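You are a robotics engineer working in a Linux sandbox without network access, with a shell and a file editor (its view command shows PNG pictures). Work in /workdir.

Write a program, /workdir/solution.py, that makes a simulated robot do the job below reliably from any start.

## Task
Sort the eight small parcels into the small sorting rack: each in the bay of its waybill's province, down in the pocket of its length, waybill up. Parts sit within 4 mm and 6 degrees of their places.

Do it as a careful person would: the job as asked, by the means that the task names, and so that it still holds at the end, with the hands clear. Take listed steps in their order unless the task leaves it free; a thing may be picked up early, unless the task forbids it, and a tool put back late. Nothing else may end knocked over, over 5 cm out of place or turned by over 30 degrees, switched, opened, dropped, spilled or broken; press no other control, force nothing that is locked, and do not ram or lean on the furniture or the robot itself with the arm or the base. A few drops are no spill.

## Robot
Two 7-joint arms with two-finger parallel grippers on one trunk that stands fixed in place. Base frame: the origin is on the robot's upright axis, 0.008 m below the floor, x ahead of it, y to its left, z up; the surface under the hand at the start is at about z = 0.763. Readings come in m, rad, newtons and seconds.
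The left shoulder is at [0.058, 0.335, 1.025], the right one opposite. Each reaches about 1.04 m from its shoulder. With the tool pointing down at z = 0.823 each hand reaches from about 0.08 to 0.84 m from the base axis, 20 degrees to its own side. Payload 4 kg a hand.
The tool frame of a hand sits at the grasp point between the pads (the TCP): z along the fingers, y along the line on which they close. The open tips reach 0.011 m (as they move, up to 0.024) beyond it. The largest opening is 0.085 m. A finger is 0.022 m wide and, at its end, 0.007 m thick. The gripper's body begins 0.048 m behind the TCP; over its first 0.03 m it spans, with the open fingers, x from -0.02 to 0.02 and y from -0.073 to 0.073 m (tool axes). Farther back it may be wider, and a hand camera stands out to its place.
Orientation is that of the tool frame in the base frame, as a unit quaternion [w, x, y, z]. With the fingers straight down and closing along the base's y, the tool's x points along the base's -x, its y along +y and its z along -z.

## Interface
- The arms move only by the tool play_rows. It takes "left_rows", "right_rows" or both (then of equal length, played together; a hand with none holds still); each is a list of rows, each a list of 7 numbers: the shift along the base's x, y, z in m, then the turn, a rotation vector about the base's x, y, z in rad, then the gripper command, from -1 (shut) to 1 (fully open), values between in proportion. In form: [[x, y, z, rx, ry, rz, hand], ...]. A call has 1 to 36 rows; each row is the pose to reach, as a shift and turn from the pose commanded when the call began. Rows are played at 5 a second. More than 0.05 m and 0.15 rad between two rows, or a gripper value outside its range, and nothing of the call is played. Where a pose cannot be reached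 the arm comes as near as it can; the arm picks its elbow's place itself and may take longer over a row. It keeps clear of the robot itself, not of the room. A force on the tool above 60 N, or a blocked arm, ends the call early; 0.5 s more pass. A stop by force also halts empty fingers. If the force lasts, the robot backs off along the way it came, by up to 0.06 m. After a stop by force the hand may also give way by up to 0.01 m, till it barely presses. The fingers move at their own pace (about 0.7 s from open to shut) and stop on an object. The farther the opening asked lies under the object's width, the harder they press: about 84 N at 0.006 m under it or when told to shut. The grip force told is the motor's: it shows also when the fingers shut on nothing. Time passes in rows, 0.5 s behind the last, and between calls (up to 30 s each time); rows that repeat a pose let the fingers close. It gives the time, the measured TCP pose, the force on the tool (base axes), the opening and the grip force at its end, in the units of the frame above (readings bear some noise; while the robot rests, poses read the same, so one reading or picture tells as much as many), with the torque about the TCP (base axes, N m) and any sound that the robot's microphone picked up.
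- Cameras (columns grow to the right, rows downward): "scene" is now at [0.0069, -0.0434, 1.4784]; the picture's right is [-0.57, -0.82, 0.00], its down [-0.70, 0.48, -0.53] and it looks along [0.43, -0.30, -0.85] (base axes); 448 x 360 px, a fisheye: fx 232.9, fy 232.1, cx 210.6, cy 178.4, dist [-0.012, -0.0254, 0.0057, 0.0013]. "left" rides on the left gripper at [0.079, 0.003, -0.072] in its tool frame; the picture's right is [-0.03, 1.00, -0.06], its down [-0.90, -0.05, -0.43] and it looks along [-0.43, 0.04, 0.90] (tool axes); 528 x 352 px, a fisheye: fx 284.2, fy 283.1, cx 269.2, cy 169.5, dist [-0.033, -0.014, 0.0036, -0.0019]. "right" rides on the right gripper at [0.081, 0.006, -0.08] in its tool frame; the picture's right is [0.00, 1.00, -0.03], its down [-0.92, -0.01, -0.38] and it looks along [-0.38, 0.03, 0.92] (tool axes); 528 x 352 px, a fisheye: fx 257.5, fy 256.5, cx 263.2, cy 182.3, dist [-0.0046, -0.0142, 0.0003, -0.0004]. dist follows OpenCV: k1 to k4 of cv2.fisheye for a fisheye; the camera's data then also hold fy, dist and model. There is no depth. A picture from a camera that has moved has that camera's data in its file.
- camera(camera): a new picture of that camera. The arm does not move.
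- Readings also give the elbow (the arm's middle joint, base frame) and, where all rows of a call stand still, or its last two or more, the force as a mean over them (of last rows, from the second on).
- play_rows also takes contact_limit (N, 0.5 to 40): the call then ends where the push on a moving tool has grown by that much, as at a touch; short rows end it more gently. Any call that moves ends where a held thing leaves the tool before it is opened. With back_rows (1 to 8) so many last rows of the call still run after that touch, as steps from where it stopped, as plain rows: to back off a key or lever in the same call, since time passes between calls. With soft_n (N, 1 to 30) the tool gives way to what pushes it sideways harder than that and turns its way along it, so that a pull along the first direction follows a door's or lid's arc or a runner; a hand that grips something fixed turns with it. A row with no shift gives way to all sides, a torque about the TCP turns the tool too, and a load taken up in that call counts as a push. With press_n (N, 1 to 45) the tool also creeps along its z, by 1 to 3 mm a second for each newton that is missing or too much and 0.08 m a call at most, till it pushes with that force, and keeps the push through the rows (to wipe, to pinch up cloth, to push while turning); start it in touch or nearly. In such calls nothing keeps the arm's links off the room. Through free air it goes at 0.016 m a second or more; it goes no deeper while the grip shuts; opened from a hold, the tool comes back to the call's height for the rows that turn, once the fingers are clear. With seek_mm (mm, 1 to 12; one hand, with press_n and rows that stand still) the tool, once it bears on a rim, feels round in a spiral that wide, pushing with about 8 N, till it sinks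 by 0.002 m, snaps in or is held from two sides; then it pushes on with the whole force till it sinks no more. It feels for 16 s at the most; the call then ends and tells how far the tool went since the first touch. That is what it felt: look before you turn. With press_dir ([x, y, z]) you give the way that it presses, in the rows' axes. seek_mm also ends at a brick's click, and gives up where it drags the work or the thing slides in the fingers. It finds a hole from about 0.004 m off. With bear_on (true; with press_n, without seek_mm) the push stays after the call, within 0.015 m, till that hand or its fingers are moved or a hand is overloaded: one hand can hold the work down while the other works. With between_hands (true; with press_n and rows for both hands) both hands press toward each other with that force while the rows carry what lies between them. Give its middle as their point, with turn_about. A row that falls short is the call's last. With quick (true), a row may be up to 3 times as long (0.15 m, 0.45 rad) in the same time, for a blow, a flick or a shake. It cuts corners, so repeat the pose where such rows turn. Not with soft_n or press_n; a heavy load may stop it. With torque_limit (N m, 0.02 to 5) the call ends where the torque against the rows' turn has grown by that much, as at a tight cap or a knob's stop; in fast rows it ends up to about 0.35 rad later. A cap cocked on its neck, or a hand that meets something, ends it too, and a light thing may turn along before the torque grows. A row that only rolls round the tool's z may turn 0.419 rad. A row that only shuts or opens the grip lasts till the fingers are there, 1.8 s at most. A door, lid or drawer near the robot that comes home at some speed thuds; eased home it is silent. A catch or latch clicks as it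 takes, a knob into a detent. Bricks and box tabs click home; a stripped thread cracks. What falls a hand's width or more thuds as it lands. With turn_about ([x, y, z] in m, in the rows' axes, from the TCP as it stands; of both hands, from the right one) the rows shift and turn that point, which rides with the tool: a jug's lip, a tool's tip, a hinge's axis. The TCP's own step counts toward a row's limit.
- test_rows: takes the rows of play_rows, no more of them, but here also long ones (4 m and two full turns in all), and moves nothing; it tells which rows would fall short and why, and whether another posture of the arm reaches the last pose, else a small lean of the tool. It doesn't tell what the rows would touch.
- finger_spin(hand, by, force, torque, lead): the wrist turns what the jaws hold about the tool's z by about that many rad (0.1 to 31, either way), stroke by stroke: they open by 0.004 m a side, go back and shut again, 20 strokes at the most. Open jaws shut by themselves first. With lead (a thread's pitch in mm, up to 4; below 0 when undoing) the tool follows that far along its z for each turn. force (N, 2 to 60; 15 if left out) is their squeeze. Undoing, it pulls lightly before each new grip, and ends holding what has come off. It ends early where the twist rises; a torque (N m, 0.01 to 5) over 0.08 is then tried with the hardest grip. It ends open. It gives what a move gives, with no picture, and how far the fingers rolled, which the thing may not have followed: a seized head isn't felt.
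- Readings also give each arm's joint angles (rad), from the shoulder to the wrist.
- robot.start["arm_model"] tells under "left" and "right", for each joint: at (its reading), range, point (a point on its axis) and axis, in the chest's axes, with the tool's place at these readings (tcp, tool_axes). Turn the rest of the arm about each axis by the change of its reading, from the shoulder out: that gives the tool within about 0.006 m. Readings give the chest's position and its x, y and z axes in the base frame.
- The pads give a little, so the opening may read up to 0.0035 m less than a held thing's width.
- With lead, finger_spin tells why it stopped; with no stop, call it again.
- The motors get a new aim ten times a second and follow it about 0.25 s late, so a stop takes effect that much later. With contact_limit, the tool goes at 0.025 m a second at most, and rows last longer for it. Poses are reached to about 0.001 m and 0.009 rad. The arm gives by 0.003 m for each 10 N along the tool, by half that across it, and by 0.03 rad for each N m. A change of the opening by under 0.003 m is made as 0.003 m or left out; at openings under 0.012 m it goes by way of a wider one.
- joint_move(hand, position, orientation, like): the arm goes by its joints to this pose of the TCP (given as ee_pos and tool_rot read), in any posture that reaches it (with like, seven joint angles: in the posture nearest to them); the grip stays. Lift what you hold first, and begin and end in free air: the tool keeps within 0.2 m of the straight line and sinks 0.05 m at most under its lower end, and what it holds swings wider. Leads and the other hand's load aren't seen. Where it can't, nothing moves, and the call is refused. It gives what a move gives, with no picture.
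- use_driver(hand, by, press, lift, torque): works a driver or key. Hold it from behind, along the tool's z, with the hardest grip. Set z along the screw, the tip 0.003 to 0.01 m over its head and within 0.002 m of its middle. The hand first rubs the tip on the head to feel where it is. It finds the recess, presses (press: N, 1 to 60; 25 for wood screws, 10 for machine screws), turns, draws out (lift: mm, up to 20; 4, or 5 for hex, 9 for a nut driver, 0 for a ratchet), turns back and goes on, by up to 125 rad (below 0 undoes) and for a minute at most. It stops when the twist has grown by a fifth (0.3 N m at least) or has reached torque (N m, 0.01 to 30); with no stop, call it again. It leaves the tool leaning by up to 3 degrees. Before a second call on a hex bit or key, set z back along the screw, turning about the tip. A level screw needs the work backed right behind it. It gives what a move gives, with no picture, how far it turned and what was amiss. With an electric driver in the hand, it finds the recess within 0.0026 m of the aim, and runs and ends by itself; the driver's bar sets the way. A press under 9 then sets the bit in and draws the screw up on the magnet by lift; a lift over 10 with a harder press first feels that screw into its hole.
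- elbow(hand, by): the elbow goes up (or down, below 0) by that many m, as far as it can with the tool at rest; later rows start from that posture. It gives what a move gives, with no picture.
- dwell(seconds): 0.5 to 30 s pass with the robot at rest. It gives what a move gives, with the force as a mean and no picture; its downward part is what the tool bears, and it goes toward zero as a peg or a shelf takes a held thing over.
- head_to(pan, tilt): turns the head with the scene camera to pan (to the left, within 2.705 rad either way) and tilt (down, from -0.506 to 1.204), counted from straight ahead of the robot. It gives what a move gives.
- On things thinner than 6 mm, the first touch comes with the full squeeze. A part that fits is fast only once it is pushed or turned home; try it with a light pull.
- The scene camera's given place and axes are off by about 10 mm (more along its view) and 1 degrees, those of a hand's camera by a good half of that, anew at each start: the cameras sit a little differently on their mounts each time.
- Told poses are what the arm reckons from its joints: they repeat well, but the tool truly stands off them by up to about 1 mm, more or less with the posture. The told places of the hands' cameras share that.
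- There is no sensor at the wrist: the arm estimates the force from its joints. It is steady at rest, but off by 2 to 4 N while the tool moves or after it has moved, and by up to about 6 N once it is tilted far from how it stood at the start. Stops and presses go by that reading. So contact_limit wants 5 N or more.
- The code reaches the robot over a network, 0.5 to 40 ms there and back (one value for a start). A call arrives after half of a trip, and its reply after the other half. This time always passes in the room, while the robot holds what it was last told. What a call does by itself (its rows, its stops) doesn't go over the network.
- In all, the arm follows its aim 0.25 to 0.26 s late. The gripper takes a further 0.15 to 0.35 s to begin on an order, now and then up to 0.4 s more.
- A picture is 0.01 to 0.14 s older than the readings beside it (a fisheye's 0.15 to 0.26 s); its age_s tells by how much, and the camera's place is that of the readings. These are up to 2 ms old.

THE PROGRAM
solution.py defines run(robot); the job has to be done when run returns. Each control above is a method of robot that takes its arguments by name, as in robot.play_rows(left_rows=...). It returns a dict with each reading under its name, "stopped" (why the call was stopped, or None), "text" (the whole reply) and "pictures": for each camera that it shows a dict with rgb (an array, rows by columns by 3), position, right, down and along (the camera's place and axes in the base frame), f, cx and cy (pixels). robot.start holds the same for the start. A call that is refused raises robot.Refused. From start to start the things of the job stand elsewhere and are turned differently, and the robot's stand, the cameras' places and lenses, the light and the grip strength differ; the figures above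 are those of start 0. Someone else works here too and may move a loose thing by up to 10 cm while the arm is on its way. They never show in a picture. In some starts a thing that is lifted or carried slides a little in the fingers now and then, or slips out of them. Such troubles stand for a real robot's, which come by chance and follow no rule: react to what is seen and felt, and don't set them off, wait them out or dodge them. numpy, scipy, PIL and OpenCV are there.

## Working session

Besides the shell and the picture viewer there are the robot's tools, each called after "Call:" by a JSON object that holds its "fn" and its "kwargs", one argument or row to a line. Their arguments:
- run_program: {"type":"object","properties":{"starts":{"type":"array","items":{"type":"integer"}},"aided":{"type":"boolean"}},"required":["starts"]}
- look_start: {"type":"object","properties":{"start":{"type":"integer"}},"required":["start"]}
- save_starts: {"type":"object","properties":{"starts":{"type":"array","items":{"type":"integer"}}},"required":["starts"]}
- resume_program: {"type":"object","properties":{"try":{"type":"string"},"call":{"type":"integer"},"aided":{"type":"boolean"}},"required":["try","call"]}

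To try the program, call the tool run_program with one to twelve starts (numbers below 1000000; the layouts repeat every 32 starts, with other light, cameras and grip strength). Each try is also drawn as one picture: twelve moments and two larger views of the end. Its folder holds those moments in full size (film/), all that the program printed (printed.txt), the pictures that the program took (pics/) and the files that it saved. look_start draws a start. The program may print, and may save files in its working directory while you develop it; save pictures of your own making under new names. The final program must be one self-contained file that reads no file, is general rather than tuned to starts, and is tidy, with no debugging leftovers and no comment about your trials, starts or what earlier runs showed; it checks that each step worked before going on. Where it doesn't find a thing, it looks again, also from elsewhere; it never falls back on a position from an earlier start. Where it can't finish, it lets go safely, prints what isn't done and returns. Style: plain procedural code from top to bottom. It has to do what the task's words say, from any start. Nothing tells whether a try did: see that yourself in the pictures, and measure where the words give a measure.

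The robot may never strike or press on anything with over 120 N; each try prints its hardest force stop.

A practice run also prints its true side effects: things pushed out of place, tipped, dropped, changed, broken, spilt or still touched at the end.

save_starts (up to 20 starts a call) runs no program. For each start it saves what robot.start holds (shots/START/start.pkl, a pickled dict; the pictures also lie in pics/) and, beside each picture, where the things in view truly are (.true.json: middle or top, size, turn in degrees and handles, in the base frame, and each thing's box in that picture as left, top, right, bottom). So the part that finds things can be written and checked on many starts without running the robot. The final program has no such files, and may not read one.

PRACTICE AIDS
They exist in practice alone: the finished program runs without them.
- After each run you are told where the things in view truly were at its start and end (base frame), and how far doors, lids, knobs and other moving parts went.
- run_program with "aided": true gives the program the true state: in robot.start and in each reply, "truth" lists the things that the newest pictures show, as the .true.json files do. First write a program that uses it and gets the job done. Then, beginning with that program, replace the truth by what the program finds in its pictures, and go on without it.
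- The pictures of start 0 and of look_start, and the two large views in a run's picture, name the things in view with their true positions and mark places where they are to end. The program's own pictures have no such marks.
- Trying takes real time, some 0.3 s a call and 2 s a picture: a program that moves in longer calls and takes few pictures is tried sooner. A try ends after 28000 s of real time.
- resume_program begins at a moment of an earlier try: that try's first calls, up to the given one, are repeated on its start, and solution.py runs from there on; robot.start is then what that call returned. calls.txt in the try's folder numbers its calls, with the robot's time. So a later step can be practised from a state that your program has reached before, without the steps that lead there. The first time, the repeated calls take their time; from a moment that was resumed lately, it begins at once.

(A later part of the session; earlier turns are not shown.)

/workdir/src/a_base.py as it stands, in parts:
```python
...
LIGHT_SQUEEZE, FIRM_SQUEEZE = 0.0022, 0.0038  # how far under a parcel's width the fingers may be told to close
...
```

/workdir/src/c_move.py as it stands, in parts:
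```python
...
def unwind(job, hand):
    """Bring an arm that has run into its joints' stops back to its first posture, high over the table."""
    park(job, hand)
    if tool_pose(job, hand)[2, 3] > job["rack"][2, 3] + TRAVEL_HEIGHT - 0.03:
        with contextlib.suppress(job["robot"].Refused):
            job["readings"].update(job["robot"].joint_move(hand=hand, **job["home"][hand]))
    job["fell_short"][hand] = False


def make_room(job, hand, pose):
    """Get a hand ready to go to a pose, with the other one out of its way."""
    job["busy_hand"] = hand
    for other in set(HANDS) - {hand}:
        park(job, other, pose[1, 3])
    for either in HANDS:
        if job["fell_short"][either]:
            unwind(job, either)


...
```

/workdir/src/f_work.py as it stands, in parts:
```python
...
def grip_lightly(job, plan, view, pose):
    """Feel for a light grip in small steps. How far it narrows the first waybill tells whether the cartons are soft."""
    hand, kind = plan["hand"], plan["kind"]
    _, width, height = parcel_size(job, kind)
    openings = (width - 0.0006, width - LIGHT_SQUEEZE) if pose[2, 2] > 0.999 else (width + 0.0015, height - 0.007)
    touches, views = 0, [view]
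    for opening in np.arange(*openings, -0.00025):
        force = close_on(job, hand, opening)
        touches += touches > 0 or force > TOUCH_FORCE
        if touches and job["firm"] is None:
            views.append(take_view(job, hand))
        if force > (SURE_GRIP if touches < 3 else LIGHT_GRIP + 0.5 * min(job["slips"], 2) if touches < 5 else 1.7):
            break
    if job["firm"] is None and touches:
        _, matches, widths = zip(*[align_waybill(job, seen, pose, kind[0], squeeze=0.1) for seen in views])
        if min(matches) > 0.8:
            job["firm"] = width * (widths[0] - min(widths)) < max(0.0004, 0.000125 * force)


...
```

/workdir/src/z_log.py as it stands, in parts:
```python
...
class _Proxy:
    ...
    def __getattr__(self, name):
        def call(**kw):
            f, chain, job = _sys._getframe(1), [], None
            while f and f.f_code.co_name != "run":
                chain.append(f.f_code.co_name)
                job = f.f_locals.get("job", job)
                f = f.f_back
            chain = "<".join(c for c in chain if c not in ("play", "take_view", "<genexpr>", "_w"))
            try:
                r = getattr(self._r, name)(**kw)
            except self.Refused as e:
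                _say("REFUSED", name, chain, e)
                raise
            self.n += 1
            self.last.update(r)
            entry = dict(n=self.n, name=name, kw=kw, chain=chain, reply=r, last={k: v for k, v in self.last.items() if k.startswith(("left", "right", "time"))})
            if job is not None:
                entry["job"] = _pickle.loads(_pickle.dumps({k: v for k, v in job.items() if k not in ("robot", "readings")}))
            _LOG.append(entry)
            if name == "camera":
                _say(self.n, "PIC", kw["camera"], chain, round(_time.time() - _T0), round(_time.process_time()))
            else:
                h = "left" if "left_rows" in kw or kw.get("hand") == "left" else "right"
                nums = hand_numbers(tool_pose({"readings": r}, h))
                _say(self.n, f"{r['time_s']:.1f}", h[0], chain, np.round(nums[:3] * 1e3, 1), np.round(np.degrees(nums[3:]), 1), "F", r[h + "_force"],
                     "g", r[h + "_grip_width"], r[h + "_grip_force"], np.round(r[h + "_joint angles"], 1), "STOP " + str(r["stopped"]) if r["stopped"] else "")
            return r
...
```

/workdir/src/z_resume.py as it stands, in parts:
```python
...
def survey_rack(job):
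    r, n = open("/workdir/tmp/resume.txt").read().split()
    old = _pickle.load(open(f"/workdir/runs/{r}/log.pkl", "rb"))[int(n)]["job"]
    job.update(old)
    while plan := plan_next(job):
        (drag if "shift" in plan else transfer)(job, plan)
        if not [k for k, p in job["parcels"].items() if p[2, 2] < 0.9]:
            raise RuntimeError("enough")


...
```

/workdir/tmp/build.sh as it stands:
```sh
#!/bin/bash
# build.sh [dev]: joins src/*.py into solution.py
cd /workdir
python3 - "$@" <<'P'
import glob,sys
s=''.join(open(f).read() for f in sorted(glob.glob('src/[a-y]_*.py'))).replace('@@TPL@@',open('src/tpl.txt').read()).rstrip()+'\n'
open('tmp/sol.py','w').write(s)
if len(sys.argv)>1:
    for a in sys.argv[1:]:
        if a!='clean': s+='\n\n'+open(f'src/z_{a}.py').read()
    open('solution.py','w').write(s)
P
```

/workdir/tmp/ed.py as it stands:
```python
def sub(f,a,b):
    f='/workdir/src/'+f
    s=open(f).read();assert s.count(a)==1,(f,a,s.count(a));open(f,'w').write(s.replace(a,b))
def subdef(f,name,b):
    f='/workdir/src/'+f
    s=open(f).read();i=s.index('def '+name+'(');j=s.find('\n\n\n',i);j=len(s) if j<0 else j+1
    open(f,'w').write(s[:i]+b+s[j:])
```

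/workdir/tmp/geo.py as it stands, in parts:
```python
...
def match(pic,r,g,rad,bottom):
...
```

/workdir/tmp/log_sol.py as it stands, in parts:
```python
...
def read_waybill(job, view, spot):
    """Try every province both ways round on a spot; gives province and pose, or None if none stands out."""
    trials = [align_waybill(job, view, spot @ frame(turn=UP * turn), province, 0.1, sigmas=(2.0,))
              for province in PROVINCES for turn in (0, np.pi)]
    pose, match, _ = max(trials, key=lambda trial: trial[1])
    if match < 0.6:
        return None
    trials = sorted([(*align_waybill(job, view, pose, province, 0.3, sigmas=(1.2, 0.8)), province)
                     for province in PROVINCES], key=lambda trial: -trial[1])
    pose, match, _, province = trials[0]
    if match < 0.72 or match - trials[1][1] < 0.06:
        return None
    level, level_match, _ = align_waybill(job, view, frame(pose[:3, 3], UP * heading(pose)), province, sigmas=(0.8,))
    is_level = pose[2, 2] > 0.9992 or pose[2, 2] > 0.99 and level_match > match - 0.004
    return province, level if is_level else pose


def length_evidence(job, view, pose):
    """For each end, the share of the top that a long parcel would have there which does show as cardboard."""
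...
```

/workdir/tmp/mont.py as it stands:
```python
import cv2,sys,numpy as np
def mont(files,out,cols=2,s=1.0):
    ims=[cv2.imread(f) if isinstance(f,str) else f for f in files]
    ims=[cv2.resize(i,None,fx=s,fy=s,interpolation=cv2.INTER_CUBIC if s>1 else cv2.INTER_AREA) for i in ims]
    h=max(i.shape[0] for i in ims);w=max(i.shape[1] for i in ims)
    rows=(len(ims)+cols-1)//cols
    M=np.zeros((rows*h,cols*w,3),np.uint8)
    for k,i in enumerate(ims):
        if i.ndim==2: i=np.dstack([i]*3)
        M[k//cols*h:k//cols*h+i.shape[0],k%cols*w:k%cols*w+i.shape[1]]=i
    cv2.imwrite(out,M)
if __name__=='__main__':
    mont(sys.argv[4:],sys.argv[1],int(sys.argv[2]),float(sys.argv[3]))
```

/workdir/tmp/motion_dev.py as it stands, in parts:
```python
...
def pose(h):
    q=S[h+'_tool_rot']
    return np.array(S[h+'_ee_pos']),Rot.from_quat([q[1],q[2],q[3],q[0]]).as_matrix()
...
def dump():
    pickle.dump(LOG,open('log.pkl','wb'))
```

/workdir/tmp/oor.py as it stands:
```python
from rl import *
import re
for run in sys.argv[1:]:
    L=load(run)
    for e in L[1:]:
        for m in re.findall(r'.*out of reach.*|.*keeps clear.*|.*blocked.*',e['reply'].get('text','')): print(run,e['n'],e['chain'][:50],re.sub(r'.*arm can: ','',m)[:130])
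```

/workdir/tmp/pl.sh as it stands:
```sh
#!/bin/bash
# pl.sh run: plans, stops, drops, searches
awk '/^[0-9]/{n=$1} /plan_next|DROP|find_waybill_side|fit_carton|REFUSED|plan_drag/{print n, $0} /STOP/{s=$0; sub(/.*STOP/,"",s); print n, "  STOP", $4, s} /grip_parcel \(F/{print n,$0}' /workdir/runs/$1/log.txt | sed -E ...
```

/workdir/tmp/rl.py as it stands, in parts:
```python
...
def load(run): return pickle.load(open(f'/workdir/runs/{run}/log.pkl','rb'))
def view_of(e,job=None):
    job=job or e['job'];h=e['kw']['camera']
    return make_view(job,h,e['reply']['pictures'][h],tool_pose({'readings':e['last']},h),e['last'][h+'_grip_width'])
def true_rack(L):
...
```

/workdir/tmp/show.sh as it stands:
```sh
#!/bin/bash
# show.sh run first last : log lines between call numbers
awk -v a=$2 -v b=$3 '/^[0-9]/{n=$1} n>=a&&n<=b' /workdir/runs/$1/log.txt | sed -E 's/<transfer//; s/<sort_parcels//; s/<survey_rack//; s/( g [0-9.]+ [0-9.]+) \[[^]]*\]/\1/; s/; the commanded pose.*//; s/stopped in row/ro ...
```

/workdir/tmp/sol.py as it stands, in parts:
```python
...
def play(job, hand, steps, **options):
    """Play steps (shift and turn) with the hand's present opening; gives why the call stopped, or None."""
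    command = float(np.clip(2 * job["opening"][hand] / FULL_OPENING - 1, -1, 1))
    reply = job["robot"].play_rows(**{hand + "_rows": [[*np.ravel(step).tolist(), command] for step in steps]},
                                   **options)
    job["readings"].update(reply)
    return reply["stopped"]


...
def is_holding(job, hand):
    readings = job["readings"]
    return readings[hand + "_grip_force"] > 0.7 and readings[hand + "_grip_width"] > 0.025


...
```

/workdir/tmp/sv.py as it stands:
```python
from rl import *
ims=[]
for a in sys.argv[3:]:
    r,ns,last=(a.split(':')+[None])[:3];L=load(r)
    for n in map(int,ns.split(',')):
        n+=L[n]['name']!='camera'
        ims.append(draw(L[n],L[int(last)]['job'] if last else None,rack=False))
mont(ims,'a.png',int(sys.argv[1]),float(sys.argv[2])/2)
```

```bash
cd /workdir/tmp && cat > js.py <<'E'
import re,glob,sys,numpy as np
np.set_printoptions(suppress=True,linewidth=200,precision=1)
for f in sorted(sum([glob.glob(f'/workdir/runs/{a}*/log.txt') for a in sys.argv[1:]],[])):
    o=f.split('/')[-2]
    for h in 'lr':
        J=[np.array(re.findall(r'\[([^\]]*)\]',l.split('STOP')[0])[3].split(),float) for l in open(f) if re.match(r'\d+ [\d.]+ '+h+' ',l)]
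        J=np.array(J[1:])[:,[0,2,4,5]]
        o+=f' {h} {J[0]} {J.min(0)} {J.max(0)}'
    print(re.sub(' +',' ',o))
E
python3 js.py 027 023 021 | cut -c1-200
```

```text
021_start12 l [-0.4 -0.9 0.3 1.3] [-1.8 -1.5 -0.2 0.2] [ 0.7 -0.1 1.3 1.7] r [-0.9 -0.7 -0.1 1.2] [-1.7 -1.9 -0.1 0.5] [ 0.7 -0.5 1.3 1.8]
021_start13 l [ 0. -0.7 0.2 1.4] [-1.3 -1.2 -0.2 0.4] [ 0.8 -0.1 1.2 1.8] r [-0.9 -0.8 -0.1 1.3] [-1.8 -1.8 -0.2 0.3] [ 0.6 -0.4 1.3 1.8]
021_start14 l [ 0. 0.6 -0.1 1.6] [-1. -1.3 -0.2 0.3] [1.1 0.6 1. 1.7] r [ 0.4 0.4 -0.2 1.3] [-0.8 -0.9 -0.2 0. ] [1.4 0.6 0.9 1.4]
021_start16 l [-0.1 -0.6 0.2 1.4] [-1.3 -1.2 -0.2 0.2] [0.8 0.1 1.1 1.6] r [-0.3 -0.1 -0.2 1.3] [-2.9 -2.5 -1.3 0.6] [ 0.9 -0. 1.1 1.8]
021_start17 l [ 0.3 -0.4 0.1 1.4] [-0.6 -1. -0.2 0.2] [1. 0.2 0.9 1.6] r [-1. -0.9 -0. 1.3] [-1.8 -1.5 -0.2 0.3] [ 0.3 -0.3 1.6 1.8]
021_start18 l [ 0.4 -0.3 0.1 1.4] [-0.6 -1. -0.2 0.2] [1.1 0.4 0.8 1.7] r [0.6 0.7 0.1 1.2] [-0.7 -0.7 -0.4 0.1] [1.4 0.8 0.7 1.4]
021_start19 l [0.6 0. 0. 1.7] [-0.8 -1.3 -0.2 0.3] [1.3 0.7 0.7 1.7] r [0.7 0.8 0.1 1.2] [-1.3 -1.1 -0.3 -0. ] [1.1 1. 1.4 1.4]
021_start2 l [-0.3 -0.5 0.1 1.3] [-1.2 -1.3 -0.2 -1.7] [1.5 2.2 3.1 2. ] r [-0.6 -0.4 -0.1 1.2] [-1.9 -2.8 -2.5 -1.9] [ 1. -0.2 1.2 1.7]
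021_start21 l [ 0.1 -0.6 0.2 1.4] [-1.1 -1.3 -0.2 0.4] [ 0.8 -0. 1.1 1.7] r [-1.1 -0.9 -0. 1.3] [-1.8 -1.8 -0.2 0.4] [ 0.5 -0.7 1.3 1.8]
021_start6 l [ 0.3 -0.4 0.1 1.4] [-1.1 -1.2 -0.2 0. ] [1. 0.3 1. 1.6] r [-1.2 -1.1 0. 1.3] [-2.9 -2.5 -1.4 0.4] [-1.2 -0.9 0. 1.5]
023_start17 l [-0. 0.1 -0.2 1.2] [-0.6 -1. -0.2 0.3] [1. 0.2 0.9 1.6] r [-1. -0.9 -0. 1.3] [-1.8 -1.5 -0.2 0.4] [ 0.4 -0.4 1.3 1.8]
023_start2 l [-0.4 -0.1 -0.2 1.3] [-1.5 -1.9 -2.8 -1.2] [1. 0.4 1.1 1.8] r [-0.6 -0.4 -0.1 1.2] [-1.9 -1.6 -0.2 0.3] [ 0.6 -0.3 1.2 1.7]
023_start28 l [-0.3 -0.1 -0.2 1.3] [-1.1 -1.2 -0.2 0.4] [0.9 0. 1.1 1.8] r [-0.8 -0.7 -0.1 1.2] [-1.8 -1.7 -0.2 0.2] [ 0.5 -0.4 1.3 1.7]
023_start30 l [ 0. 0.1 -0.2 1.2] [-0.9 -1.2 -2.1 -0.5] [1.2 0.9 0.8 1.7] r [0.5 0.7 0.1 1.3] [-1.6 -2.1 -0.7 0.2] [1.3 1.1 1.5 1.8]
027_start100 l [-0.8 -0.6 -0.1 1.3] [-1.8 -1.8 -0.2 0.5] [ 0.6 -0.4 1.3 1.8] r [-0.4 -0.2 -0.2 1.3] [-2.7 -2.6 -1.5 0.2] [ 0.8 -0.1 1.1 1.7]
027_start101 l [-0.6 -0.4 -0.1 1.3] [-1.5 -1.3 -0.2 0.2] [0.7 0.1 1.2 1.8] r [-0.4 -0.2 -0.2 1.3] [-1.6 -2. -0.3 0.5] [ 0.7 -0.1 1.8 1.8]
027_start102 l [-0.2 -0.1 -0.2 1.2] [-3.1 -2.9 -1.1 0.2] [0.8 0.1 1.6 1.8] r [0.6 0.8 0.1 1.3] [-0.4 -0.5 -0.4 0.2] [1.6 0.9 0.5 1.4]
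027_start103 l [-0.7 -0.6 -0.1 1.2] [-1.8 -2.1 -2.2 -1.6] [ 0.7 -0.4 1.2 1.9] r [-0.3 -0.2 -0.2 1.2] [-1.3 -1.1 -0.2 0.1] [0.7 0.4 1.1 1.6]
027_start104 l [0.5 0.6 0.1 1.2] [-0.8 -0.9 -2.2 0. ] [1.4 0.7 0.7 1.7] r [ 0. 0.1 -0.2 1.3] [-1.2 -1.1 -0.2 0.3] [1.1 0.7 1.1 1.5]
027_start30 l [ 0. 0.1 -0.2 1.2] [-0.7 -1.1 -0.3 -0.5] [1.3 1.1 0.8 1.7] r [0.5 0.7 0.1 1.3] [-0.6 -0.5 -0.5 0.2] [1.4 1. 0.5 1.4]
```

```bash
cd /workdir/tmp && python3 - <<'E'
from ed import *
sub('c_move.py','''        if job["fell_short"][either]:
''','''        if job["fell_short"][either] or abs(job["readings"][either + "_joint angles"][4]) > 2.0:
''')
sub('c_move.py','"""Bring an arm that has run into its joints\' stops back to its first posture, high over the table."""','"""Bring an arm that has got twisted back to its first posture, high over the table."""')
sub('f_work.py','''    openings = (width - 0.0006, width - LIGHT_SQUEEZE) if pose[2, 2] > 0.999 else (width + 0.0015, height - 0.007)
    touches, views = 0, [view]
    for opening in np.arange(*openings, -0.00025):
''','''    level = pose[2, 2] > 0.999
    opening, narrowest = (width - 0.0006, width - LIGHT_SQUEEZE) if level else (width + 0.0015, height - 0.007)
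    touches, views = 0, [view]
    while opening > narrowest:
''')
sub('f_work.py','''else 1.7):
            break
''','''else 1.7):
            break
        opening -= 0.00025 if level or touches else 0.0006
''')
E
cd ..; tmp/build.sh log drop
```

```text
(no output)
```

Call:
{"fn": "run_program", "kwargs": {
  "starts": [27,29,31,33],
  "aided": true
}}

```text
start 27: the program ran to its end; ended at 3076 s after 1107 calls; force stops 0; side effects: small jiangsu short broken; picture: runs/033_start27/film.png
truly, at the start (base frame, m): long small parcel middle [0.514, 0.393, 0.77], turned 102.0 degrees; short small parcel middle [0.657, 0.375, 0.773], turned 54.0 degrees; short small parcel middle [0.543, -0.314, 0.771], turned 49.0 degrees; long small parcel middle [0.585, -0.407, 0.768], turned 100.0 degrees; short small parcel middle [0.536, 0.304, 0.774], turned 92.0 degrees; long small parcel middle [0.679, 0.284, 0.769], turned 77.0 degrees; long small parcel middle [0.661, -0.239, 0.771], turned -67.0 degrees; short small parcel middle [0.695, -0.331, 0.772], turned -97.0 degrees; small sorting rack middle [0.6, 0.035, 0.784], turned -86.0 degrees; green post tray middle [0.63, -0.32, 0.752], turned -62.0 degrees; grey post tray middle [0.6, 0.339, 0.752], turned -90.0 degrees
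truly, at the end (base frame, m): long small parcel middle [0.696, -0.001, 0.827], turned 94.0 degrees; short small parcel middle [0.513, 0.072, 0.784], turned 94.0 degrees; short small parcel middle [0.676, 0.084, 0.828], turned 94.0 degrees; long small parcel middle [0.535, -0.012, 0.779], turned 94.0 degrees; short small parcel middle [0.527, -0.096, 0.785], turned 95.0 degrees; long small parcel middle [0.684, 0.167, 0.826], turned 94.0 degrees; long small parcel middle [0.523, 0.154, 0.782], turned -86.0 degrees; short small parcel middle [0.651, -0.328, 0.794], turned -2.0 degrees; grey post tray middle [0.599, 0.338, 0.752], turned -90.0 degrees; green post tray middle [0.63, -0.32, 0.752], turned -62.0 degrees
Not sorted: short parcel for JIANGSU, short parcel for ZHEJIANG

start 29: the program ran to its end; ended at 986 s after 390 calls; force stops 0; side effects: none; picture: runs/033_start29/film.png
truly, at the start (base frame, m): long small parcel middle [0.563, -0.388, 0.776], turned 83.0 degrees; short small parcel middle [0.559, -0.271, 0.778], turned 0.0 degrees; short small parcel middle [0.696, -0.367, 0.777], turned -2.0 degrees; long small parcel middle [0.7, -0.266, 0.774], turned -87.0 degrees; short small parcel middle [0.606, 0.308, 0.779], turned 132.0 degrees; long small parcel middle [0.456, 0.298, 0.775], turned -67.0 degrees; long small parcel middle [0.648, 0.244, 0.777], turned -68.0 degrees; short small parcel middle [0.511, 0.217, 0.777], turned 169.0 degrees; green post tray middle [0.632, -0.319, 0.76], turned -83.0 degrees; small sorting rack middle [0.58, -0.034, 0.788], turned -85.0 degrees; grey post tray middle [0.562, 0.261, 0.76], turned -76.0 degrees
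truly, at the end (base frame, m): long small parcel middle [0.666, -0.065, 0.826], turned 95.0 degrees; short small parcel middle [0.501, -0.001, 0.788], turned -86.0 degrees; short small parcel middle [0.647, 0.011, 0.827], turned 95.0 degrees; long small parcel middle [0.522, -0.077, 0.783], turned -86.0 degrees; short small parcel middle [0.514, -0.152, 0.789], turned 95.0 degrees; long small parcel middle [0.655, 0.084, 0.825], turned -85.0 degrees; long small parcel middle [0.509, 0.073, 0.786], turned -85.0 degrees; short small parcel middle [0.659, -0.139, 0.828], turned 95.0 degrees; grey post tray middle [0.562, 0.261, 0.76], turned -76.0 degrees; green post tray middle [0.632, -0.319, 0.76], turned -83.0 degrees
All eight parcels are in their pockets.

start 31: the program ran to its end; ended at 471 s after 240 calls; force stops 0; side effects: none; picture: runs/033_start31/film.png
truly, at the start (base frame, m): long small parcel middle [0.509, 0.428, 0.786], turned 119.0 degrees; short small parcel middle [0.666, -0.332, 0.789], turned -76.0 degrees; short small parcel middle [0.502, -0.223, 0.787], turned -89.0 degrees; long small parcel middle [0.531, -0.306, 0.783], turned -88.0 degrees; short small parcel middle [0.509, 0.337, 0.79], turned -45.0 degrees; long small parcel middle [0.671, -0.23, 0.784], turned 88.0 degrees; long small parcel middle [0.685, 0.35, 0.787], turned -87.0 degrees; short small parcel middle [0.647, 0.446, 0.788], turned -133.0 degrees; grey post tray middle [0.586, 0.384, 0.767], turned -80.0 degrees; small sorting rack middle [0.576, 0.06, 0.8], turned -81.0 degrees
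truly, at the end (base frame, m): long small parcel middle [0.676, 0.031, 0.844], turned 99.0 degrees; short small parcel middle [0.485, 0.09, 0.8], turned -80.0 degrees; short small parcel middle [0.647, 0.117, 0.845], turned -81.0 degrees; long small parcel middle [0.514, 0.006, 0.795], turned -80.0 degrees; short small parcel middle [0.511, -0.08, 0.801], turned -81.0 degrees; long small parcel middle [0.648, 0.201, 0.843], turned 99.0 degrees; long small parcel middle [0.486, 0.175, 0.798], turned -81.0 degrees; short small parcel middle [0.675, -0.053, 0.846], turned -81.0 degrees; grey post tray middle [0.586, 0.384, 0.767], turned -80.0 degrees; green post tray middle [0.61, -0.272, 0.767], turned -90.0 degrees
All eight parcels are in their pockets.

start 33: the program ran to its end; ended at 1658 s after 647 calls; force stops 0; side effects: none; picture: runs/033_start33/film.png
truly, at the start (base frame, m): long small parcel middle [0.61, -0.223, 0.781], turned -70.0 degrees; short small parcel middle [0.617, -0.314, 0.784], turned 77.0 degrees; short small parcel middle [0.775, -0.192, 0.782], turned -103.0 degrees; long small parcel middle [0.78, -0.315, 0.779], turned 121.0 degrees; short small parcel middle [0.675, 0.378, 0.785], turned 34.0 degrees; long small parcel middle [0.649, 0.482, 0.78], turned 118.0 degrees; long small parcel middle [0.531, 0.376, 0.782], turned -77.0 degrees; short small parcel middle [0.492, 0.49, 0.783], turned -111.0 degrees; green post tray middle [0.587, 0.439, 0.766], turned 92.0 degrees; small sorting rack middle [0.621, 0.049, 0.793], turned -76.0 degrees; grey post tray middle [0.697, -0.268, 0.766], turned 104.0 degrees
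truly, at the end (base frame, m): long small parcel middle [0.712, 0.031, 0.832], turned 103.0 degrees; short small parcel middle [0.539, 0.067, 0.793], turned 103.0 degrees; short small parcel middle [0.679, 0.104, 0.833], turned -76.0 degrees; long small parcel middle [0.57, -0.004, 0.789], turned 104.0 degrees; short small parcel middle [0.574, -0.077, 0.794], turned 104.0 degrees; long small parcel middle [0.675, 0.179, 0.831], turned 104.0 degrees; long small parcel middle [0.534, 0.142, 0.791], turned -76.0 degrees; short small parcel middle [0.716, -0.045, 0.834], turned -76.0 degrees; green post tray middle [0.588, 0.439, 0.766], turned 92.0 degrees; grey post tray middle [0.698, -0.268, 0.766], turned 104.0 degrees
All eight parcels are in their pockets.
```

```bash
cd /workdir/tmp && for s in 27 29 33; do echo == $s; ./pl.sh 033_start$s | grep -vE "fit_carton.* 0\.(0|1[0-5]?$)" | sed 's/find_waybill_side/side/; s/<transfer<sort_parcels//; s/fit_carton \[[^]]*\]/fit/' | awk '/ fit /{f=$3;next} {print $0, (/ side /?f:"")}'; done; python3 oor.py 033_start27 033_start29 033_start33
```

```text
== 27
64 DROP ZHEs 0.0 
92 side [700.5 -308.3 751.7 7.2 -0.4 171.5] 0.52
92 ZHEs right False -4.76 gap 0.003 grip [0 0 -61] parcel [700 -308 752 7 0 172] pick [16 44 -12] place [-91 -45 0] 
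141 STOP move<let_go  2  the arm was blocked forearm on something outside 
167 side [646.3 -320.3 795.9 126.7 89.7 -47.7] 0.38
167 ZHEs right False -1.15 grip [-40 0 -24] parcel [646 -320 796 127 90 -48] pick [-6 22 0] place [-91 22 0] 
191 STOP move<set_down  4  contact 
204 side [651.2 -306.7 791.6 110 88.8 22.4] 0.46
204 ZHEs right -1.2 grip [-20 0 -6] parcel [651 -307 792 110 89 22] pick [88 -38 1] place [4 50 0] 
222 side [651.3 -305.5 792.4 91 89 3.1] 0.46
222 ZHEs right -1.36 grip [-20 0 5] parcel [651 -306 792 91 89 3] pick [88 -46 0] place [4 43 0] 
240 side [651.4 -306 792.1 100.8 89.2 13.2] 0.47
240 ZHEs right -1.94 grip [-32 0 -5] parcel [651 -306 792 101 89 13] pick [88 -46 0] place [4 43 0] 
247 ZHEs right -1.69 grip [-20 0 4] parcel [652 -304 794 9 89 -85] pick [93 -39 -2] place [4 50 0] 
249 ZHEs right -1.54 grip [0 0 -6] parcel [652 -304 793 103 88 16] pick [87 -38 1] place [4 50 0] 
264 side [651.4 -306 792.3 125.7 89.2 38.1] 0.47
264 ZHEs right -2.71 grip [-32 0 12] parcel [651 -306 792 126 89 38] pick [88 -46 1] place [4 43 0] 
282 side [651.4 -306.1 791.9 134.7 89.2 47.2] 0.45
282 ZHEs right -2.9 grip [-20 0 12] parcel [651 -306 792 135 89 47] pick [88 -47 1] place [4 43 0] 
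300 side [651.3 -305.6 792.8 88 89.3 0 ] 0.47
300 ZHEs right -2.73 grip [-32 0 -5] parcel [651 -306 793 88 89 0] pick [88 -46 0] place [4 43 0] 
320 side [651.5 -305.6 792.7 106.2 89.4 18.3] 0.46
320 ZHEs right -3.37 grip [-20 0 5] parcel [652 -306 793 106 89 18] pick [88 -46 0] place [4 43 0] 
338 side [651.3 -305.9 792.3 112.7 89.2 24.9] 0.46
347 STOP set_opening<close_on<grip_parcel  3  the held thing left the tool 
347 grip_parcel False 
350 JIAs right -0.06 grip [0 0 -4] parcel [541 -315 789 138 -7 -5] pick [-44 13 5] place [4 20 0] 
352 JIAs right -0.08 grip [0 0 -4] parcel [541 -314 788 139 -6 2] pick [-41 5 -2] place [4 11 0] 
385 DROP HENs 0.0 
410 side [565.9 251.6 754 4.8 4 171.7] 0.22
410 JIAs left -0.04 grip [0 0 -4] parcel [674 83 858 -178 12 -3] pick [1 32 3] place [4 20 0] 
414 JIAs left -0.04 grip [0 0 -4] parcel [672 86 851 -178 5 2] pick [2 25 -2] place [4 20 0] 
451 STOP move<lower_into_pocket  4  the held thing left the tool 
456 STOP move<lower_into_pocket  4  contact 
486 DROP JIAl 0.0 
518 HENs left False -7.96 grip [32 0 -56] parcel [566 252 754 5 4 172] pick [1 -26 -9] place [89 68 0] 
523 STOP move<reach_for  4  contact 
534 side [566.6 251.7 754.4 5 2.1 174.1] 0.36
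560 JIAs left -0.47 grip [0 0 6] parcel [683 78 842 -174 3 -2] pick [5 23 2] place [4 20 0] 
562 JIAs left -0.47 grip [0 0 6] parcel [672 84 844 -175 -7 4] pick [6 13 -4] place [4 20 0] 
564 JIAs left -0.5 grip [0 0 5] parcel [672 83 844 -177 -7 -4] pick [2 5 4] place [4 11 0] 
601 STOP move<lower_into_pocket  4  the held thing left the tool 
615 JIAs left -0.65 grip [0 0 3] parcel [671 83 844 -176 -4 0] pick [4 -4 0] place [4 0 0] 
674 SHAs left -1.51 grip [32 0 -7] parcel [535 304 802 -178 0 0] pick [2 0 0] place [4 0 0] 
701 HENs left False -2.14 grip [0 0 -46] parcel [567 252 754 5 2 174] pick [11 42 -8] place [-91 -45 0] 
706 STOP move<reach_for  2  contact 
717 side [561.8 250.7 792.8 -164.9 3.8 74.4] 0.27
721 SHAs left -0.41 grip [0 0 -4] parcel [478 273 807 -119 -5 -13] pick [-110 39 -17] place [4 36 0] 
724 SHAs left -0.13 grip [0 0 -5] parcel [478 274 807 -121 -8 4] pick [60 4 -4] place [4 11 0] 
727 SHAs left -0.13 grip [0 0 -5] parcel [477 271 805 -120 -13 -5] pick [59 -1 5] place [4 11 0] 
760 STOP move<lower_into_pocket  4  contact 
769 JIAs left -0.5 grip [0 0 5] parcel [684 77 842 -174 2 -2] pick [6 14 2] place [4 11 0] 
771 SHAs right -0.0 grip [0 0 -4] parcel [524 -97 806 -176 -3 -2] pick [4 17 2] place [4 20 0] 
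776 JIAs left -0.95 grip [20 0 6] parcel [673 84 843 -176 -6 2] pick [5 14 -2] place [4 20 0] 
779 JIAs left -0.95 grip [20 0 6] parcel [675 83 846 -177 -8 -9] pick [0 12 9] place [4 20 0] 
781 plan_drag HENs left -0.0 [569 227 846 0 0 0] [0 25 0] 
781 False 
795 side [559.8 261.5 750.2 1.6 6.1 -179.6] 0.49
795 HENs left False -2.54 grip [-20 0 -46] parcel [560 262 750 2 6 -180] pick [1 39 1] place [-91 -45 0] 
811 STOP move<carry<carry<set_down  3  the held thing left the tool 
824 side [565.9 258.9 751.8 2.5 -2.4 174 ] 0.46
824 HENs left False -2.59 grip [-20 0 -46] parcel [566 259 752 2 -2 174] pick [9 47 -9] place [-91 -45 0] 
880 side [587.3 358.1 793 178.9 -89.7 6.6] 0.44
880 HENs left False -0.99 grip [41 0 -25] parcel [587 358 793 179 -90 7] pick [96 22 0] place [-1 22 0] 
939 side [562.5 334.1 794 38.9 -89.4 50.3] 0.36
939 HENs left -0.77 grip [0 0 -6] parcel [562 334 794 39 -89 50] pick [-91 -39 -1] place [4 50 0] 
968 STOP move<lower_into_pocket  2  contact 
977 None 
1019 side [652.1 -306.5 791.9 103.5 89 16.2] 0.53
1019 None 
1061 side [652.1 -305.4 793.4 84.3 89.6 -3 ] 0.53
1061 None 
1104 side [651.9 -306.7 792.1 103.7 88.9 16.5] 0.53
1104 None 
== 29
59 DROP HENs 0.0 
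68 HENs right -0.08 grip [0 0 -3] parcel [551 -245 810 77 -10 3] pick [76 30 4] place [5 20 0] 
82 STOP move<lower_into_pocket  4  contact 
130 DROP SHAl 0.0 
137 SHAl right -0.45 grip [0 0 6] parcel [523 -152 810 3 -11 -4] pick [5 31 -4] place [4 20 0] 
164 DROP SHAs -0.7 
192 side [501.5 136.1 769.5 -101 -19.3 -177.3] 0.23
192 SHAs right False -2.18 grip [37 0 -24] parcel [502 136 770 -101 -19 -177] pick [83 49 -4] place [89 -22 0] 
258 side [579.2 -300.9 796.2 -55.4 -89.3 53.4] 0.62
258 SHAs right False -1.25 grip [37 0 -24] parcel [579 -301 796 -55 -89 53] pick [-2 21 1] place [89 22 0] 
280 STOP move<set_down  4  contact 
293 side [601.9 -324.7 794.5 78.4 -89.2 9.9] 0.59
293 SHAs right -1.02 grip [0 0 -5] parcel [602 -325 794 78 -89 10] pick [-92 -39 0] place [4 50 0] 
361 DROP ZHEs -0.7 
387 None 
== 33
62 DROP HENs 0.0 
77 side [604.5 -332.5 764.3 173.5 0 -169.2] 0.51
77 HENs right False -2.98 grip [18 0 -51] parcel [604 -332 764 174 0 -169] pick [4 44 -15] place [89 -45 0] 
102 STOP set_opening<close_on<grip_lightly<grip_parcel  3  the held thing left the tool 
107 STOP move<set_down  5  contact 
123 side [684.2 -287.3 804.2 -153.1 -89.7 -38.9] 0.35
123 HENs right False -1.05 grip [37 0 -23] parcel [684 -287 804 -153 -90 -39] pick [-12 22 0] place [89 22 0] 
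144 STOP move<set_down  5  contact 
158 side [664.4 -257.4 804.7 -16.7 -89.9 -74.7] 0.36
158 HENs right -0.7 grip [0 0 -5] parcel [664 -257 805 -17 -90 -75] pick [89 -40 0] place [14 50 0] 
163 HENl right -1.45 grip [24 0 5] parcel [665 -258 804 -71 -90 -21] pick [88 -47 0] place [14 43 0] 
167 HENs right -0.89 grip [18 0 -4] parcel [665 -257 804 -75 -90 -18] pick [87 -47 0] place [14 43 0] 
173 HENs right -1.84 grip [0 0 -5] parcel [665 -258 804 92 -87 180] pick [92 -43 0] place [14 50 0] 
179 HENs right -1.07 grip [18 0 -4] parcel [665 -258 804 93 -86 -178] pick [95 -51 0] place [14 43 0] 
181 HENs right -1.9 grip [18 0 13] parcel [665 -258 804 120 -90 149] pick [89 -47 0] place [14 43 0] 
195 STOP move<lower_into_pocket  3  contact 
224 DROP ZHEl 0.7 
252 side [692.8 -124.2 763.4 -168.2 0 176.8] 0.32
260 DROP SHAl 0.7 
302 STOP move<lower_into_pocket  2  contact 
307 STOP move<lower_into_pocket  2  contact 
312 STOP move<lower_into_pocket  2  contact 
317 STOP move<lower_into_pocket  2  contact 
336 DROP ZHEs -0.7 
368 DROP JIAl 0.0 
375 JIAl left -0.37 grip [0 0 5] parcel [637 404 818 -153 -24 -1] pick [27 -4 1] place [14 20 0] 
409 plan_drag ZHEl right -0.0 [693 -125 829 30 0 0] [0 -25 0] 
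409 False 
425 side [696.5 -145.2 784.7 10.5 -0.3 88.8] 0.3
425 plan_drag ZHEl right -0.0 [693 -125 833 30 0 0] [-12 -22 0] 
425 False 
442 side [696.1 -145 784.8 11.2 0.2 88.8] 0.3
442 plan_drag ZHEl right -0.0 [692 -125 833 30 0 0] [-12 -22 0] 
442 False 
459 side [693.1 -145.5 783.2 10.5 0 88.3] 0.29
459 ZHEl left False -5.1 gap 0.003 grip [-39 37 -20] parcel [693 -146 783 10 0 88] pick [11 0 -2] place [86 0 0] 
519 STOP move<set_down  5  contact 
551 side [570.4 455.3 788.3 87.3 0.1 90.5] 0.54
551 ZHEl left False -2.52 grip [0 22 -20] parcel [570 455 788 87 0 90] pick [88 -22 1] place [-1 68 0] 
625 side [624.7 388.5 817.9 105.4 -89.7 -17.2] 0.53
625 ZHEl left -0.74 grip [0 0 1] parcel [625 388 818 105 -90 -17] pick [-92 -47 0] place [14 43 0] 
644 None 
033_start27 141 move<let_go<transfer<sort_parcels stopped in row 2 (right hand): the arm was blocked (forearm on something outside); the commanded pose is now the measured one
033_start27 1072 move<travel<look_at<search<sort_parcels row 21 (row 21: joint 1, 6 at its end (1 is at the shoulder); short by 0.017 m and 0.052 rad)
033_start33 118 move<travel<look_at<search<transfer<sort_parcels row 9 (row 9: joint 1, 6 at its end (1 is at the shoulder); short by 0.004 m and 0.07 rad)
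033_start33 260 move<carry<transfer<sort_parcels row 8 (row 8: joint 1 at its end (1 is at the shoulder); short by 0.003 m and 0.105 rad)
033_start33 264 move<let_go<transfer<sort_parcels row 1 (row 1: joint 1 at its end (1 is at the shoulder); short by 0.009 m and 0.0 rad)
033_start33 266 move<travel<park<unwind<make_room<look_at<search<t row 1 (row 1: joint 1 at its end (1 is at the shoulder); short by 0.018 m and 0.0 rad)
033_start33 267 move<travel<look_at<search<transfer<sort_parcels row 1 (row 1: joint 1 at its end (1 is at the shoulder); short by 0.015 m and 0.0 rad)
033_start33 269 move<travel<park<unwind<make_room<reach_for<transf row 1 (row 1: joint 1 at its end (1 is at the shoulder); short by 0.01 m and 0.0 rad)
```

```bash
cd /workdir/tmp && ./show.sh 033_start27 40 66 | grep -vE "PIC|note" | cut -c1-150; ./show.sh 033_start27 135 142 | grep -vE "PIC" | cut -c1-170; ./show.sh 033_start27 205 212 | cut -c1-150;  ./show.sh 033_start27 345 349 | cut -c1-170; grep -E "grip_parcel \(" -B1 ../runs/033_start27/log.txt | grep -v "^--" | sed -E 's/<transfer.* g /g /; s/\[.*//' | paste - - | cut -c1-140
```

```text
41 107.7 l move<travel<park<make_room<look_at [420.1 455.2 1079.5] [0.1 17.2 0.2] F [1.9, -1.2, -0.9] g 0.0853 0.1 
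42 110.2 r move<travel<look_at [594.2 -333.4 1024.3] [0.1 23. -0.1] F [0.2, -1.2, -0.5] g 0.0853 0.1 
 plan_next ((ZHEJIANG, short), right, True, -0.01, gap, 0.008, grip, ([0., 0., -4.]), parcel, ([695., -331., 797., -7., 0., -0.]), pick, ([-7., 20., -
44 114.9 r move<travel<reach_for [693.8 -331.6 863.2] [-7.8 20.4 0.3] F [0.1, 0.1, -1.4] g 0.0713 0.0 
46 119.0 r move<reach_for [694.6 -331.5 831. ] [-7.4 20. -0.2] F [-0.7, -0.6, 0.6] g 0.0713 0.0 
48 122.7 r move<reach_for [695. -331.7 793.5] [-7.4 20. -0.1] F [-0.2, -0.8, -1.6] g 0.0713 0.1 
50 125.1 r set_opening<close_on<grip_lightly<grip_parcel [695.1 -331.8 793.8] [-7.4 20. -0.1] F [0.2, -0.8, -1.8] g 0.0543 0.5 
51 126.4 r set_opening<close_on<grip_lightly<grip_parcel [695.1 -331.8 793.7] [-7.4 20. -0.1] F [0.2, -0.8, -1.9] g 0.0591 0.0 
52 127.7 r set_opening<close_on<grip_lightly<grip_parcel [695.1 -331.8 793.8] [-7.4 20. -0.2] F [0.1, -0.7, -2.0] g 0.0543 0.2 
53 129.2 r set_opening<close_on<grip_lightly<grip_parcel [695.1 -331.8 793.8] [-7.4 20. -0.1] F [0.1, -0.7, -1.9] g 0.0583 0.0 
54 130.7 r set_opening<close_on<grip_lightly<grip_parcel [695.1 -331.8 793.8] [-7.4 20.1 -0.2] F [0.3, -0.7, -2.0] g 0.054 2.5 
56 132.2 r set_opening<close_on<grip_lightly<grip_parcel [695.1 -331.7 793.8] [-7.4 20.1 -0.1] F [0.2, -0.8, -2.0] g 0.0589 0.0 
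57 133.8 r set_opening<close_on<grip_lightly<grip_parcel [695.1 -331.7 793.8] [-7.4 20.1 -0.1] F [0.1, -0.7, -2.0] g 0.054 2.0 
59 135.1 r set_opening<close_on<grip_lightly<grip_parcel [695.1 -331.7 793.8] [-7.4 20.1 -0.1] F [0.1, -0.7, -2.0] g 0.0581 0.1 
60 136.6 r set_opening<close_on<grip_lightly<grip_parcel [695.1 -331.6 793.9] [-7.4 20.1 -0.1] F [0.3, -0.6, -1.9] g 0.054 3.5 
62 137.8 r set_opening<close_on<grip_parcel [695.1 -331.6 793.9] [-7.4 20.1 -0.1] F [0.1, -0.7, -1.9] g 0.0567 0.1 
63 139.3 r set_opening<close_on<grip_parcel [695.1 -331.3 794.2] [-7.4 20.1 -0.1] F [0.8, -0.3, 0.2] g 0.0532 12.6 
 grip_parcel (True, np.True_)
64 141.8 r move<carry [692.7 -256.1 866.3] [-3.7 19.9 0.1] F [-0.5, -1.1, -2.5] g 0.0532 13.7 
 DROP (ZHEJIANG, short) 0.0
65 143.6 r set_opening<carry [692.5 -255.4 866.3] [-3.7 19.9 0.1] F [0.6, -2.3, -1.8] g 0.0707 0.1 
66 145.1 r set_opening<carry [692.5 -255.4 866.3] [-3.7 19.9 0.1] F [0.7, -2.4, -1.7] g 0.0508 0.0 
135 301.1 r set_opening<close_on<grip_lightly<grip_parcel [698.4 -299.8 811.9] [15.6 44.8 -11.8] F [-1.0, -1.6, -1.8] g 0.0473 4.1 
136 302.2 r set_opening<close_on<grip_parcel [698.4 -299.8 811.9] [15.6 44.8 -11.8] F [-0.9, -1.6, -1.8] g 0.0473 4.6 
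137 303.7 r set_opening<close_on<grip_parcel [698.4 -299.8 812.1] [15.8 44.8 -12.1] F [-1.2, -1.7, -1.7] g 0.0467 17.1 
 grip_parcel (True, True)
138 309.8 r move<carry<carry<set_down [675.2 -329.9 900.8] [-35.3 1.7 -6.2] F [-0.5, -2.0, -0.5] g 0.0467 17.9 
139 315.6 r move<carry<carry<set_down [647.5 -346.8 872.4] [-89.6 -45. 0.2] F [-0.3, -2.7, -5.6] g 0.0467 17.8 
140 317.1 r set_opening<let_go [647.1 -346.8 872.4] [-89.7 -45. 0. ] F [-0.9, -3.0, -4.6] g 0.0559 0.0 
141 318.7 r move<let_go [637.4 -335.6 873.9] [-90. -45.5 -0.4] F [0.1, -1.3, -2.6] g 0.0559 0.1 STOP row 2: the arm was blocked (forearm on something outside)
 note_parcels [JIAs]
205 528.9 r move<travel<reach_for [647.4 -313. 926. ] [84.6 -35.2 0.3] F [1.5, -0.9, -0.7] g 0.0713 0.1 
206 530.4 r move<travel<reach_for [650.7 -312.6 880.4] [88. -38.7 0.6] F [-0.8, -0.5, 0.1] g 0.0713 0.1 
207 PIC right reach_for 621 154
 note_parcels [JIAs, ZHEs]
208 535.0 r move<reach_for [652.9 -310.2 850.8] [88. -38.7 0.7] F [0.8, -1.3, -1.9] g 0.0713 0.0 
209 PIC right reach_for 627 156
 note_parcels [HENl, JIAs, ZHEs]
210 539.6 r move<reach_for [652.3 -311.2 813.7] [90. -38.5 -0.7] F [0.2, -1.1, 1.3] g 0.0713 0.1 
211 PIC right reach_for 633 158
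 note_parcels [HENl, JIAs]
212 546.8 r move<travel<look_at<search<reach_for [604.1 -318.1 1013.8] [7.2 17.7 0.2] F [0.1, -3.1, -1.4] g 0.0853 0.1 
345 1104.6 r move<reach_for [543.3 -315.1 791.5] [-41.6 19.9 -0.1] F [-0.4, -1.1, -1.8] g 0.0713 0.1 
346 PIC right reach_for 1290 378
 note_parcels [SHAl, HENl, JIAs]
347 1108.0 r set_opening<close_on<grip_parcel [543. -315. 790.8] [-41.5 19.9 -0.2] F [1.0, -1.6, -0.4] g 0.0608 0.1 STOP row 3: the held thing left the tool
 grip_parcel (False, True)
348 1109.7 r set_opening<let_go [542.8 -315. 790.8] [-41.5 19.8 -0.2] F [0.3, -1.5, -0.6] g 0.0697 0.0 
349 1111.4 r move<let_go [542.8 -315.4 840.9] [-41.5 19.9 -0.2] F [0.6, 0.3, -0.4] g 0.0697 0.1 
63 139.3 r set_opening<close_on<grip_parcelg 0.0532 12.6 	    grip_parcel (True, np.True_)
137 303.7 r set_opening<close_on<grip_parcelg 0.0467 17.1 	    grip_parcel (True, True)
188 458.3 r set_opening<close_on<grip_parcelg 0.0529 11.3 	    grip_parcel (True, True)
347 1108.0 r set_opening<close_on<grip_parcelg 0.0608 0.1 	    grip_parcel (False, True)
359 1130.3 r set_opening<close_on<grip_parcelg 0.0508 1.1 	    grip_parcel (True, np.False_)
384 1185.0 l set_opening<close_on<grip_lightly<grip_parcelg 0.0537 3.8 	    grip_parcel (True, np.False_)
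445 1338.4 l set_opening<close_on<grip_lightly<grip_parcelg 0.0505 4.2 	    grip_parcel (True, np.False_)
485 1391.2 l set_opening<close_on<grip_lightly<grip_parcelg 0.0537 4.5 	    grip_parcel (True, np.False_)
508 1428.5 l set_opening<close_on<grip_lightly<grip_parcelg 0.0537 4.2 	    grip_parcel (True, np.False_)
549 1527.4 l set_opening<close_on<grip_lightly<grip_parcelg 0.054 4.0 	    grip_parcel (True, np.False_)
595 1605.4 l set_opening<close_on<grip_lightly<grip_parcelg 0.0505 4.4 	    grip_parcel (True, np.False_)
637 1674.1 r set_opening<close_on<grip_lightly<grip_parcelg 0.054 4.1 	    grip_parcel (True, np.False_)
663 1719.6 r set_opening<close_on<grip_lightly<grip_parcelg 0.054 2.7 	    grip_parcel (True, np.False_)
690 1768.5 l set_opening<close_on<grip_lightly<grip_parcelg 0.054 3.9 	    grip_parcel (True, np.False_)
754 1951.0 l set_opening<close_on<grip_lightly<grip_parcelg 0.0516 4.0 	    grip_parcel (True, np.False_)
810 2105.8 l set_opening<close_on<grip_lightly<grip_parcelg 0.0564 3.6 	    grip_parcel (True, np.False_)
851 2204.5 l set_opening<close_on<grip_lightly<grip_parcelg 0.0521 5.0 	    grip_parcel (True, np.False_)
921 2393.5 l set_opening<close_on<grip_lightly<grip_parcelg 0.0475 3.8 	    grip_parcel (True, np.False_)
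961 2509.6 l set_opening<close_on<grip_lightly<grip_parcelg 0.0537 4.2 	    grip_parcel (True, np.False_)
```

```bash
cd /workdir/tmp && python3 sv.py 3 0.85 033_start27:207,209,211,349,724,727
```

```text
(no output)
```

View /workdir/tmp/a.png

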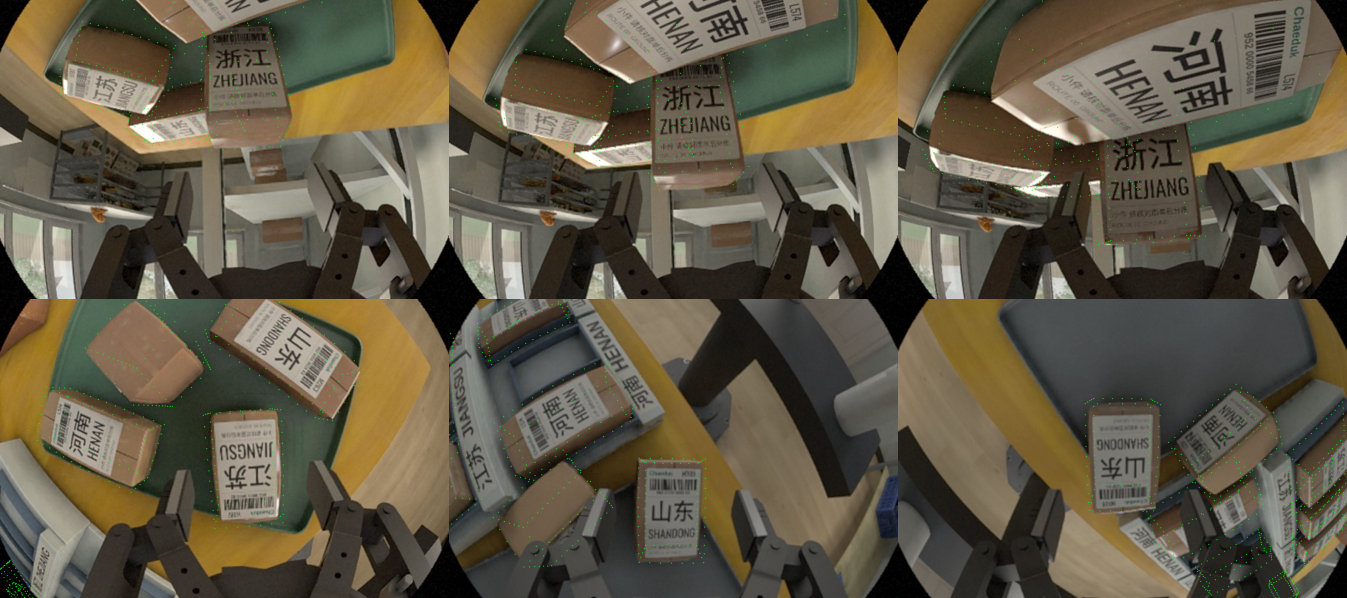

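```bash
cd /workdir/tmp && cat > g3.py <<'E'
from rl import *
import glob,os
out=pickle.load(open('grips.pkl','rb')) if os.path.exists('grips.pkl') else {}
for r in sorted(glob.glob('/workdir/runs/0*')):
    r=os.path.basename(r)
    if r in out or int(r[:3])<10 or not os.path.exists(f'/workdir/runs/{r}/log.pkl'): continue
    try: L=load(r)
    except Exception: continue
    rows=[]
    for e in L[1:]:
        if e['name']!='play_rows' or 'job' not in e: continue
        h='left' if 'left_rows' in e['kw'] else 'right'
        rows.append((e['n'],h,e['chain'],(e['kw'][h+'_rows'][-1][6]+1)*42.5,e['reply'][h+'_grip_width']*1e3,e['reply'][h+'_grip_force'],e['reply']['stopped'],e['job']['scale']*52,e['reply']['time_s']))
    out[r]=rows;del L
pickle.dump(out,open('grips.pkl','wb'))
for r,rows in out.items():
    if int(r[:3])<int(sys.argv[1]): continue
    o=[]
    for a,b in zip(rows,rows[1:]):
        if 'grip' in a[2] and 'grip' not in b[2] and abs(a[7]-a[3]-2.5)<2.5: o.append('%s%.1f/%.1f/%.0f%s'%(a[1][0],a[7]-a[3],a[4]-a[3],a[5],'!' if a[6] else ''))
    print(r[:3],r[9:],'w%.0f'%rows[-1][7] if rows else '',' '.join(o[:9]).replace('3.8/',''))
E
python3 g3.py 18; python3 - <<'E'
import pickle
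L=pickle.load(open('/workdir/runs/033_start27/log.pkl','rb'))
print(L[347]['reply']['text'].replace('\n',' | ')[:520]);print([l for l in L[347]['reply']['text'].split('\n') if 'sound' in l or 'stopp' in l])
for n in (346,350): print([t for t in L[n]['reply']['truth'] if abs(t['centre'][0]-.543)<.01 and t['centre'][1]<0])
E
```

```text
time_s: 1108.0 | left_ee_pos: [0.4199, 0.4551, 1.0795] | left_tool_rot: [-0.002, 0.989, 0.001, 0.15] | left_force: [1.7, -2.7, -0.3] | left_mean force: [1.72, -2.67, -0.34] | left_ft_torque: [0.61, 0.13, 0.18] | left_grip_width: 0.0853 | left_grip_force: 0.1 | left_joint angles: [-1.892, 0.182, -1.63, 1.796, 0.115, 1.065, 0.244] | left_elbow: [0.026, 0.393, 1.4399] | right_ee_pos: [0.543, -0.315, 0.7908] | right_tool_rot: [0.063, 0.921, -0.349, 0.161] | right_force: [1.0, -1.6, -0.4] | right_mean force: [0.16, -1.2
['stopped in row 3 (right hand): the held thing left the tool; the commanded pose is now the measured one']
[{'name': 'short small parcel', 'centre': [0.543, -0.314, 0.771], 'size': [0.054, 0.089, 0.044], 'yaw': 49.0, 'tilt': 0, 'foot_top_z': [0.749, 0.793]}]
[{'name': 'short small parcel', 'centre': [0.542, -0.315, 0.771], 'size': [0.054, 0.089, 0.044], 'yaw': 48.0, 'tilt': 0, 'foot_top_z': [0.749, 0.793]}]Traceback (most recent call last):
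  File "/workdir/tmp/g3.py", line 11, in <module>
    if e['name']!='play_rows' or 'job' not in e: continue
       ~^^^^^^^^
KeyError: 'name'
```

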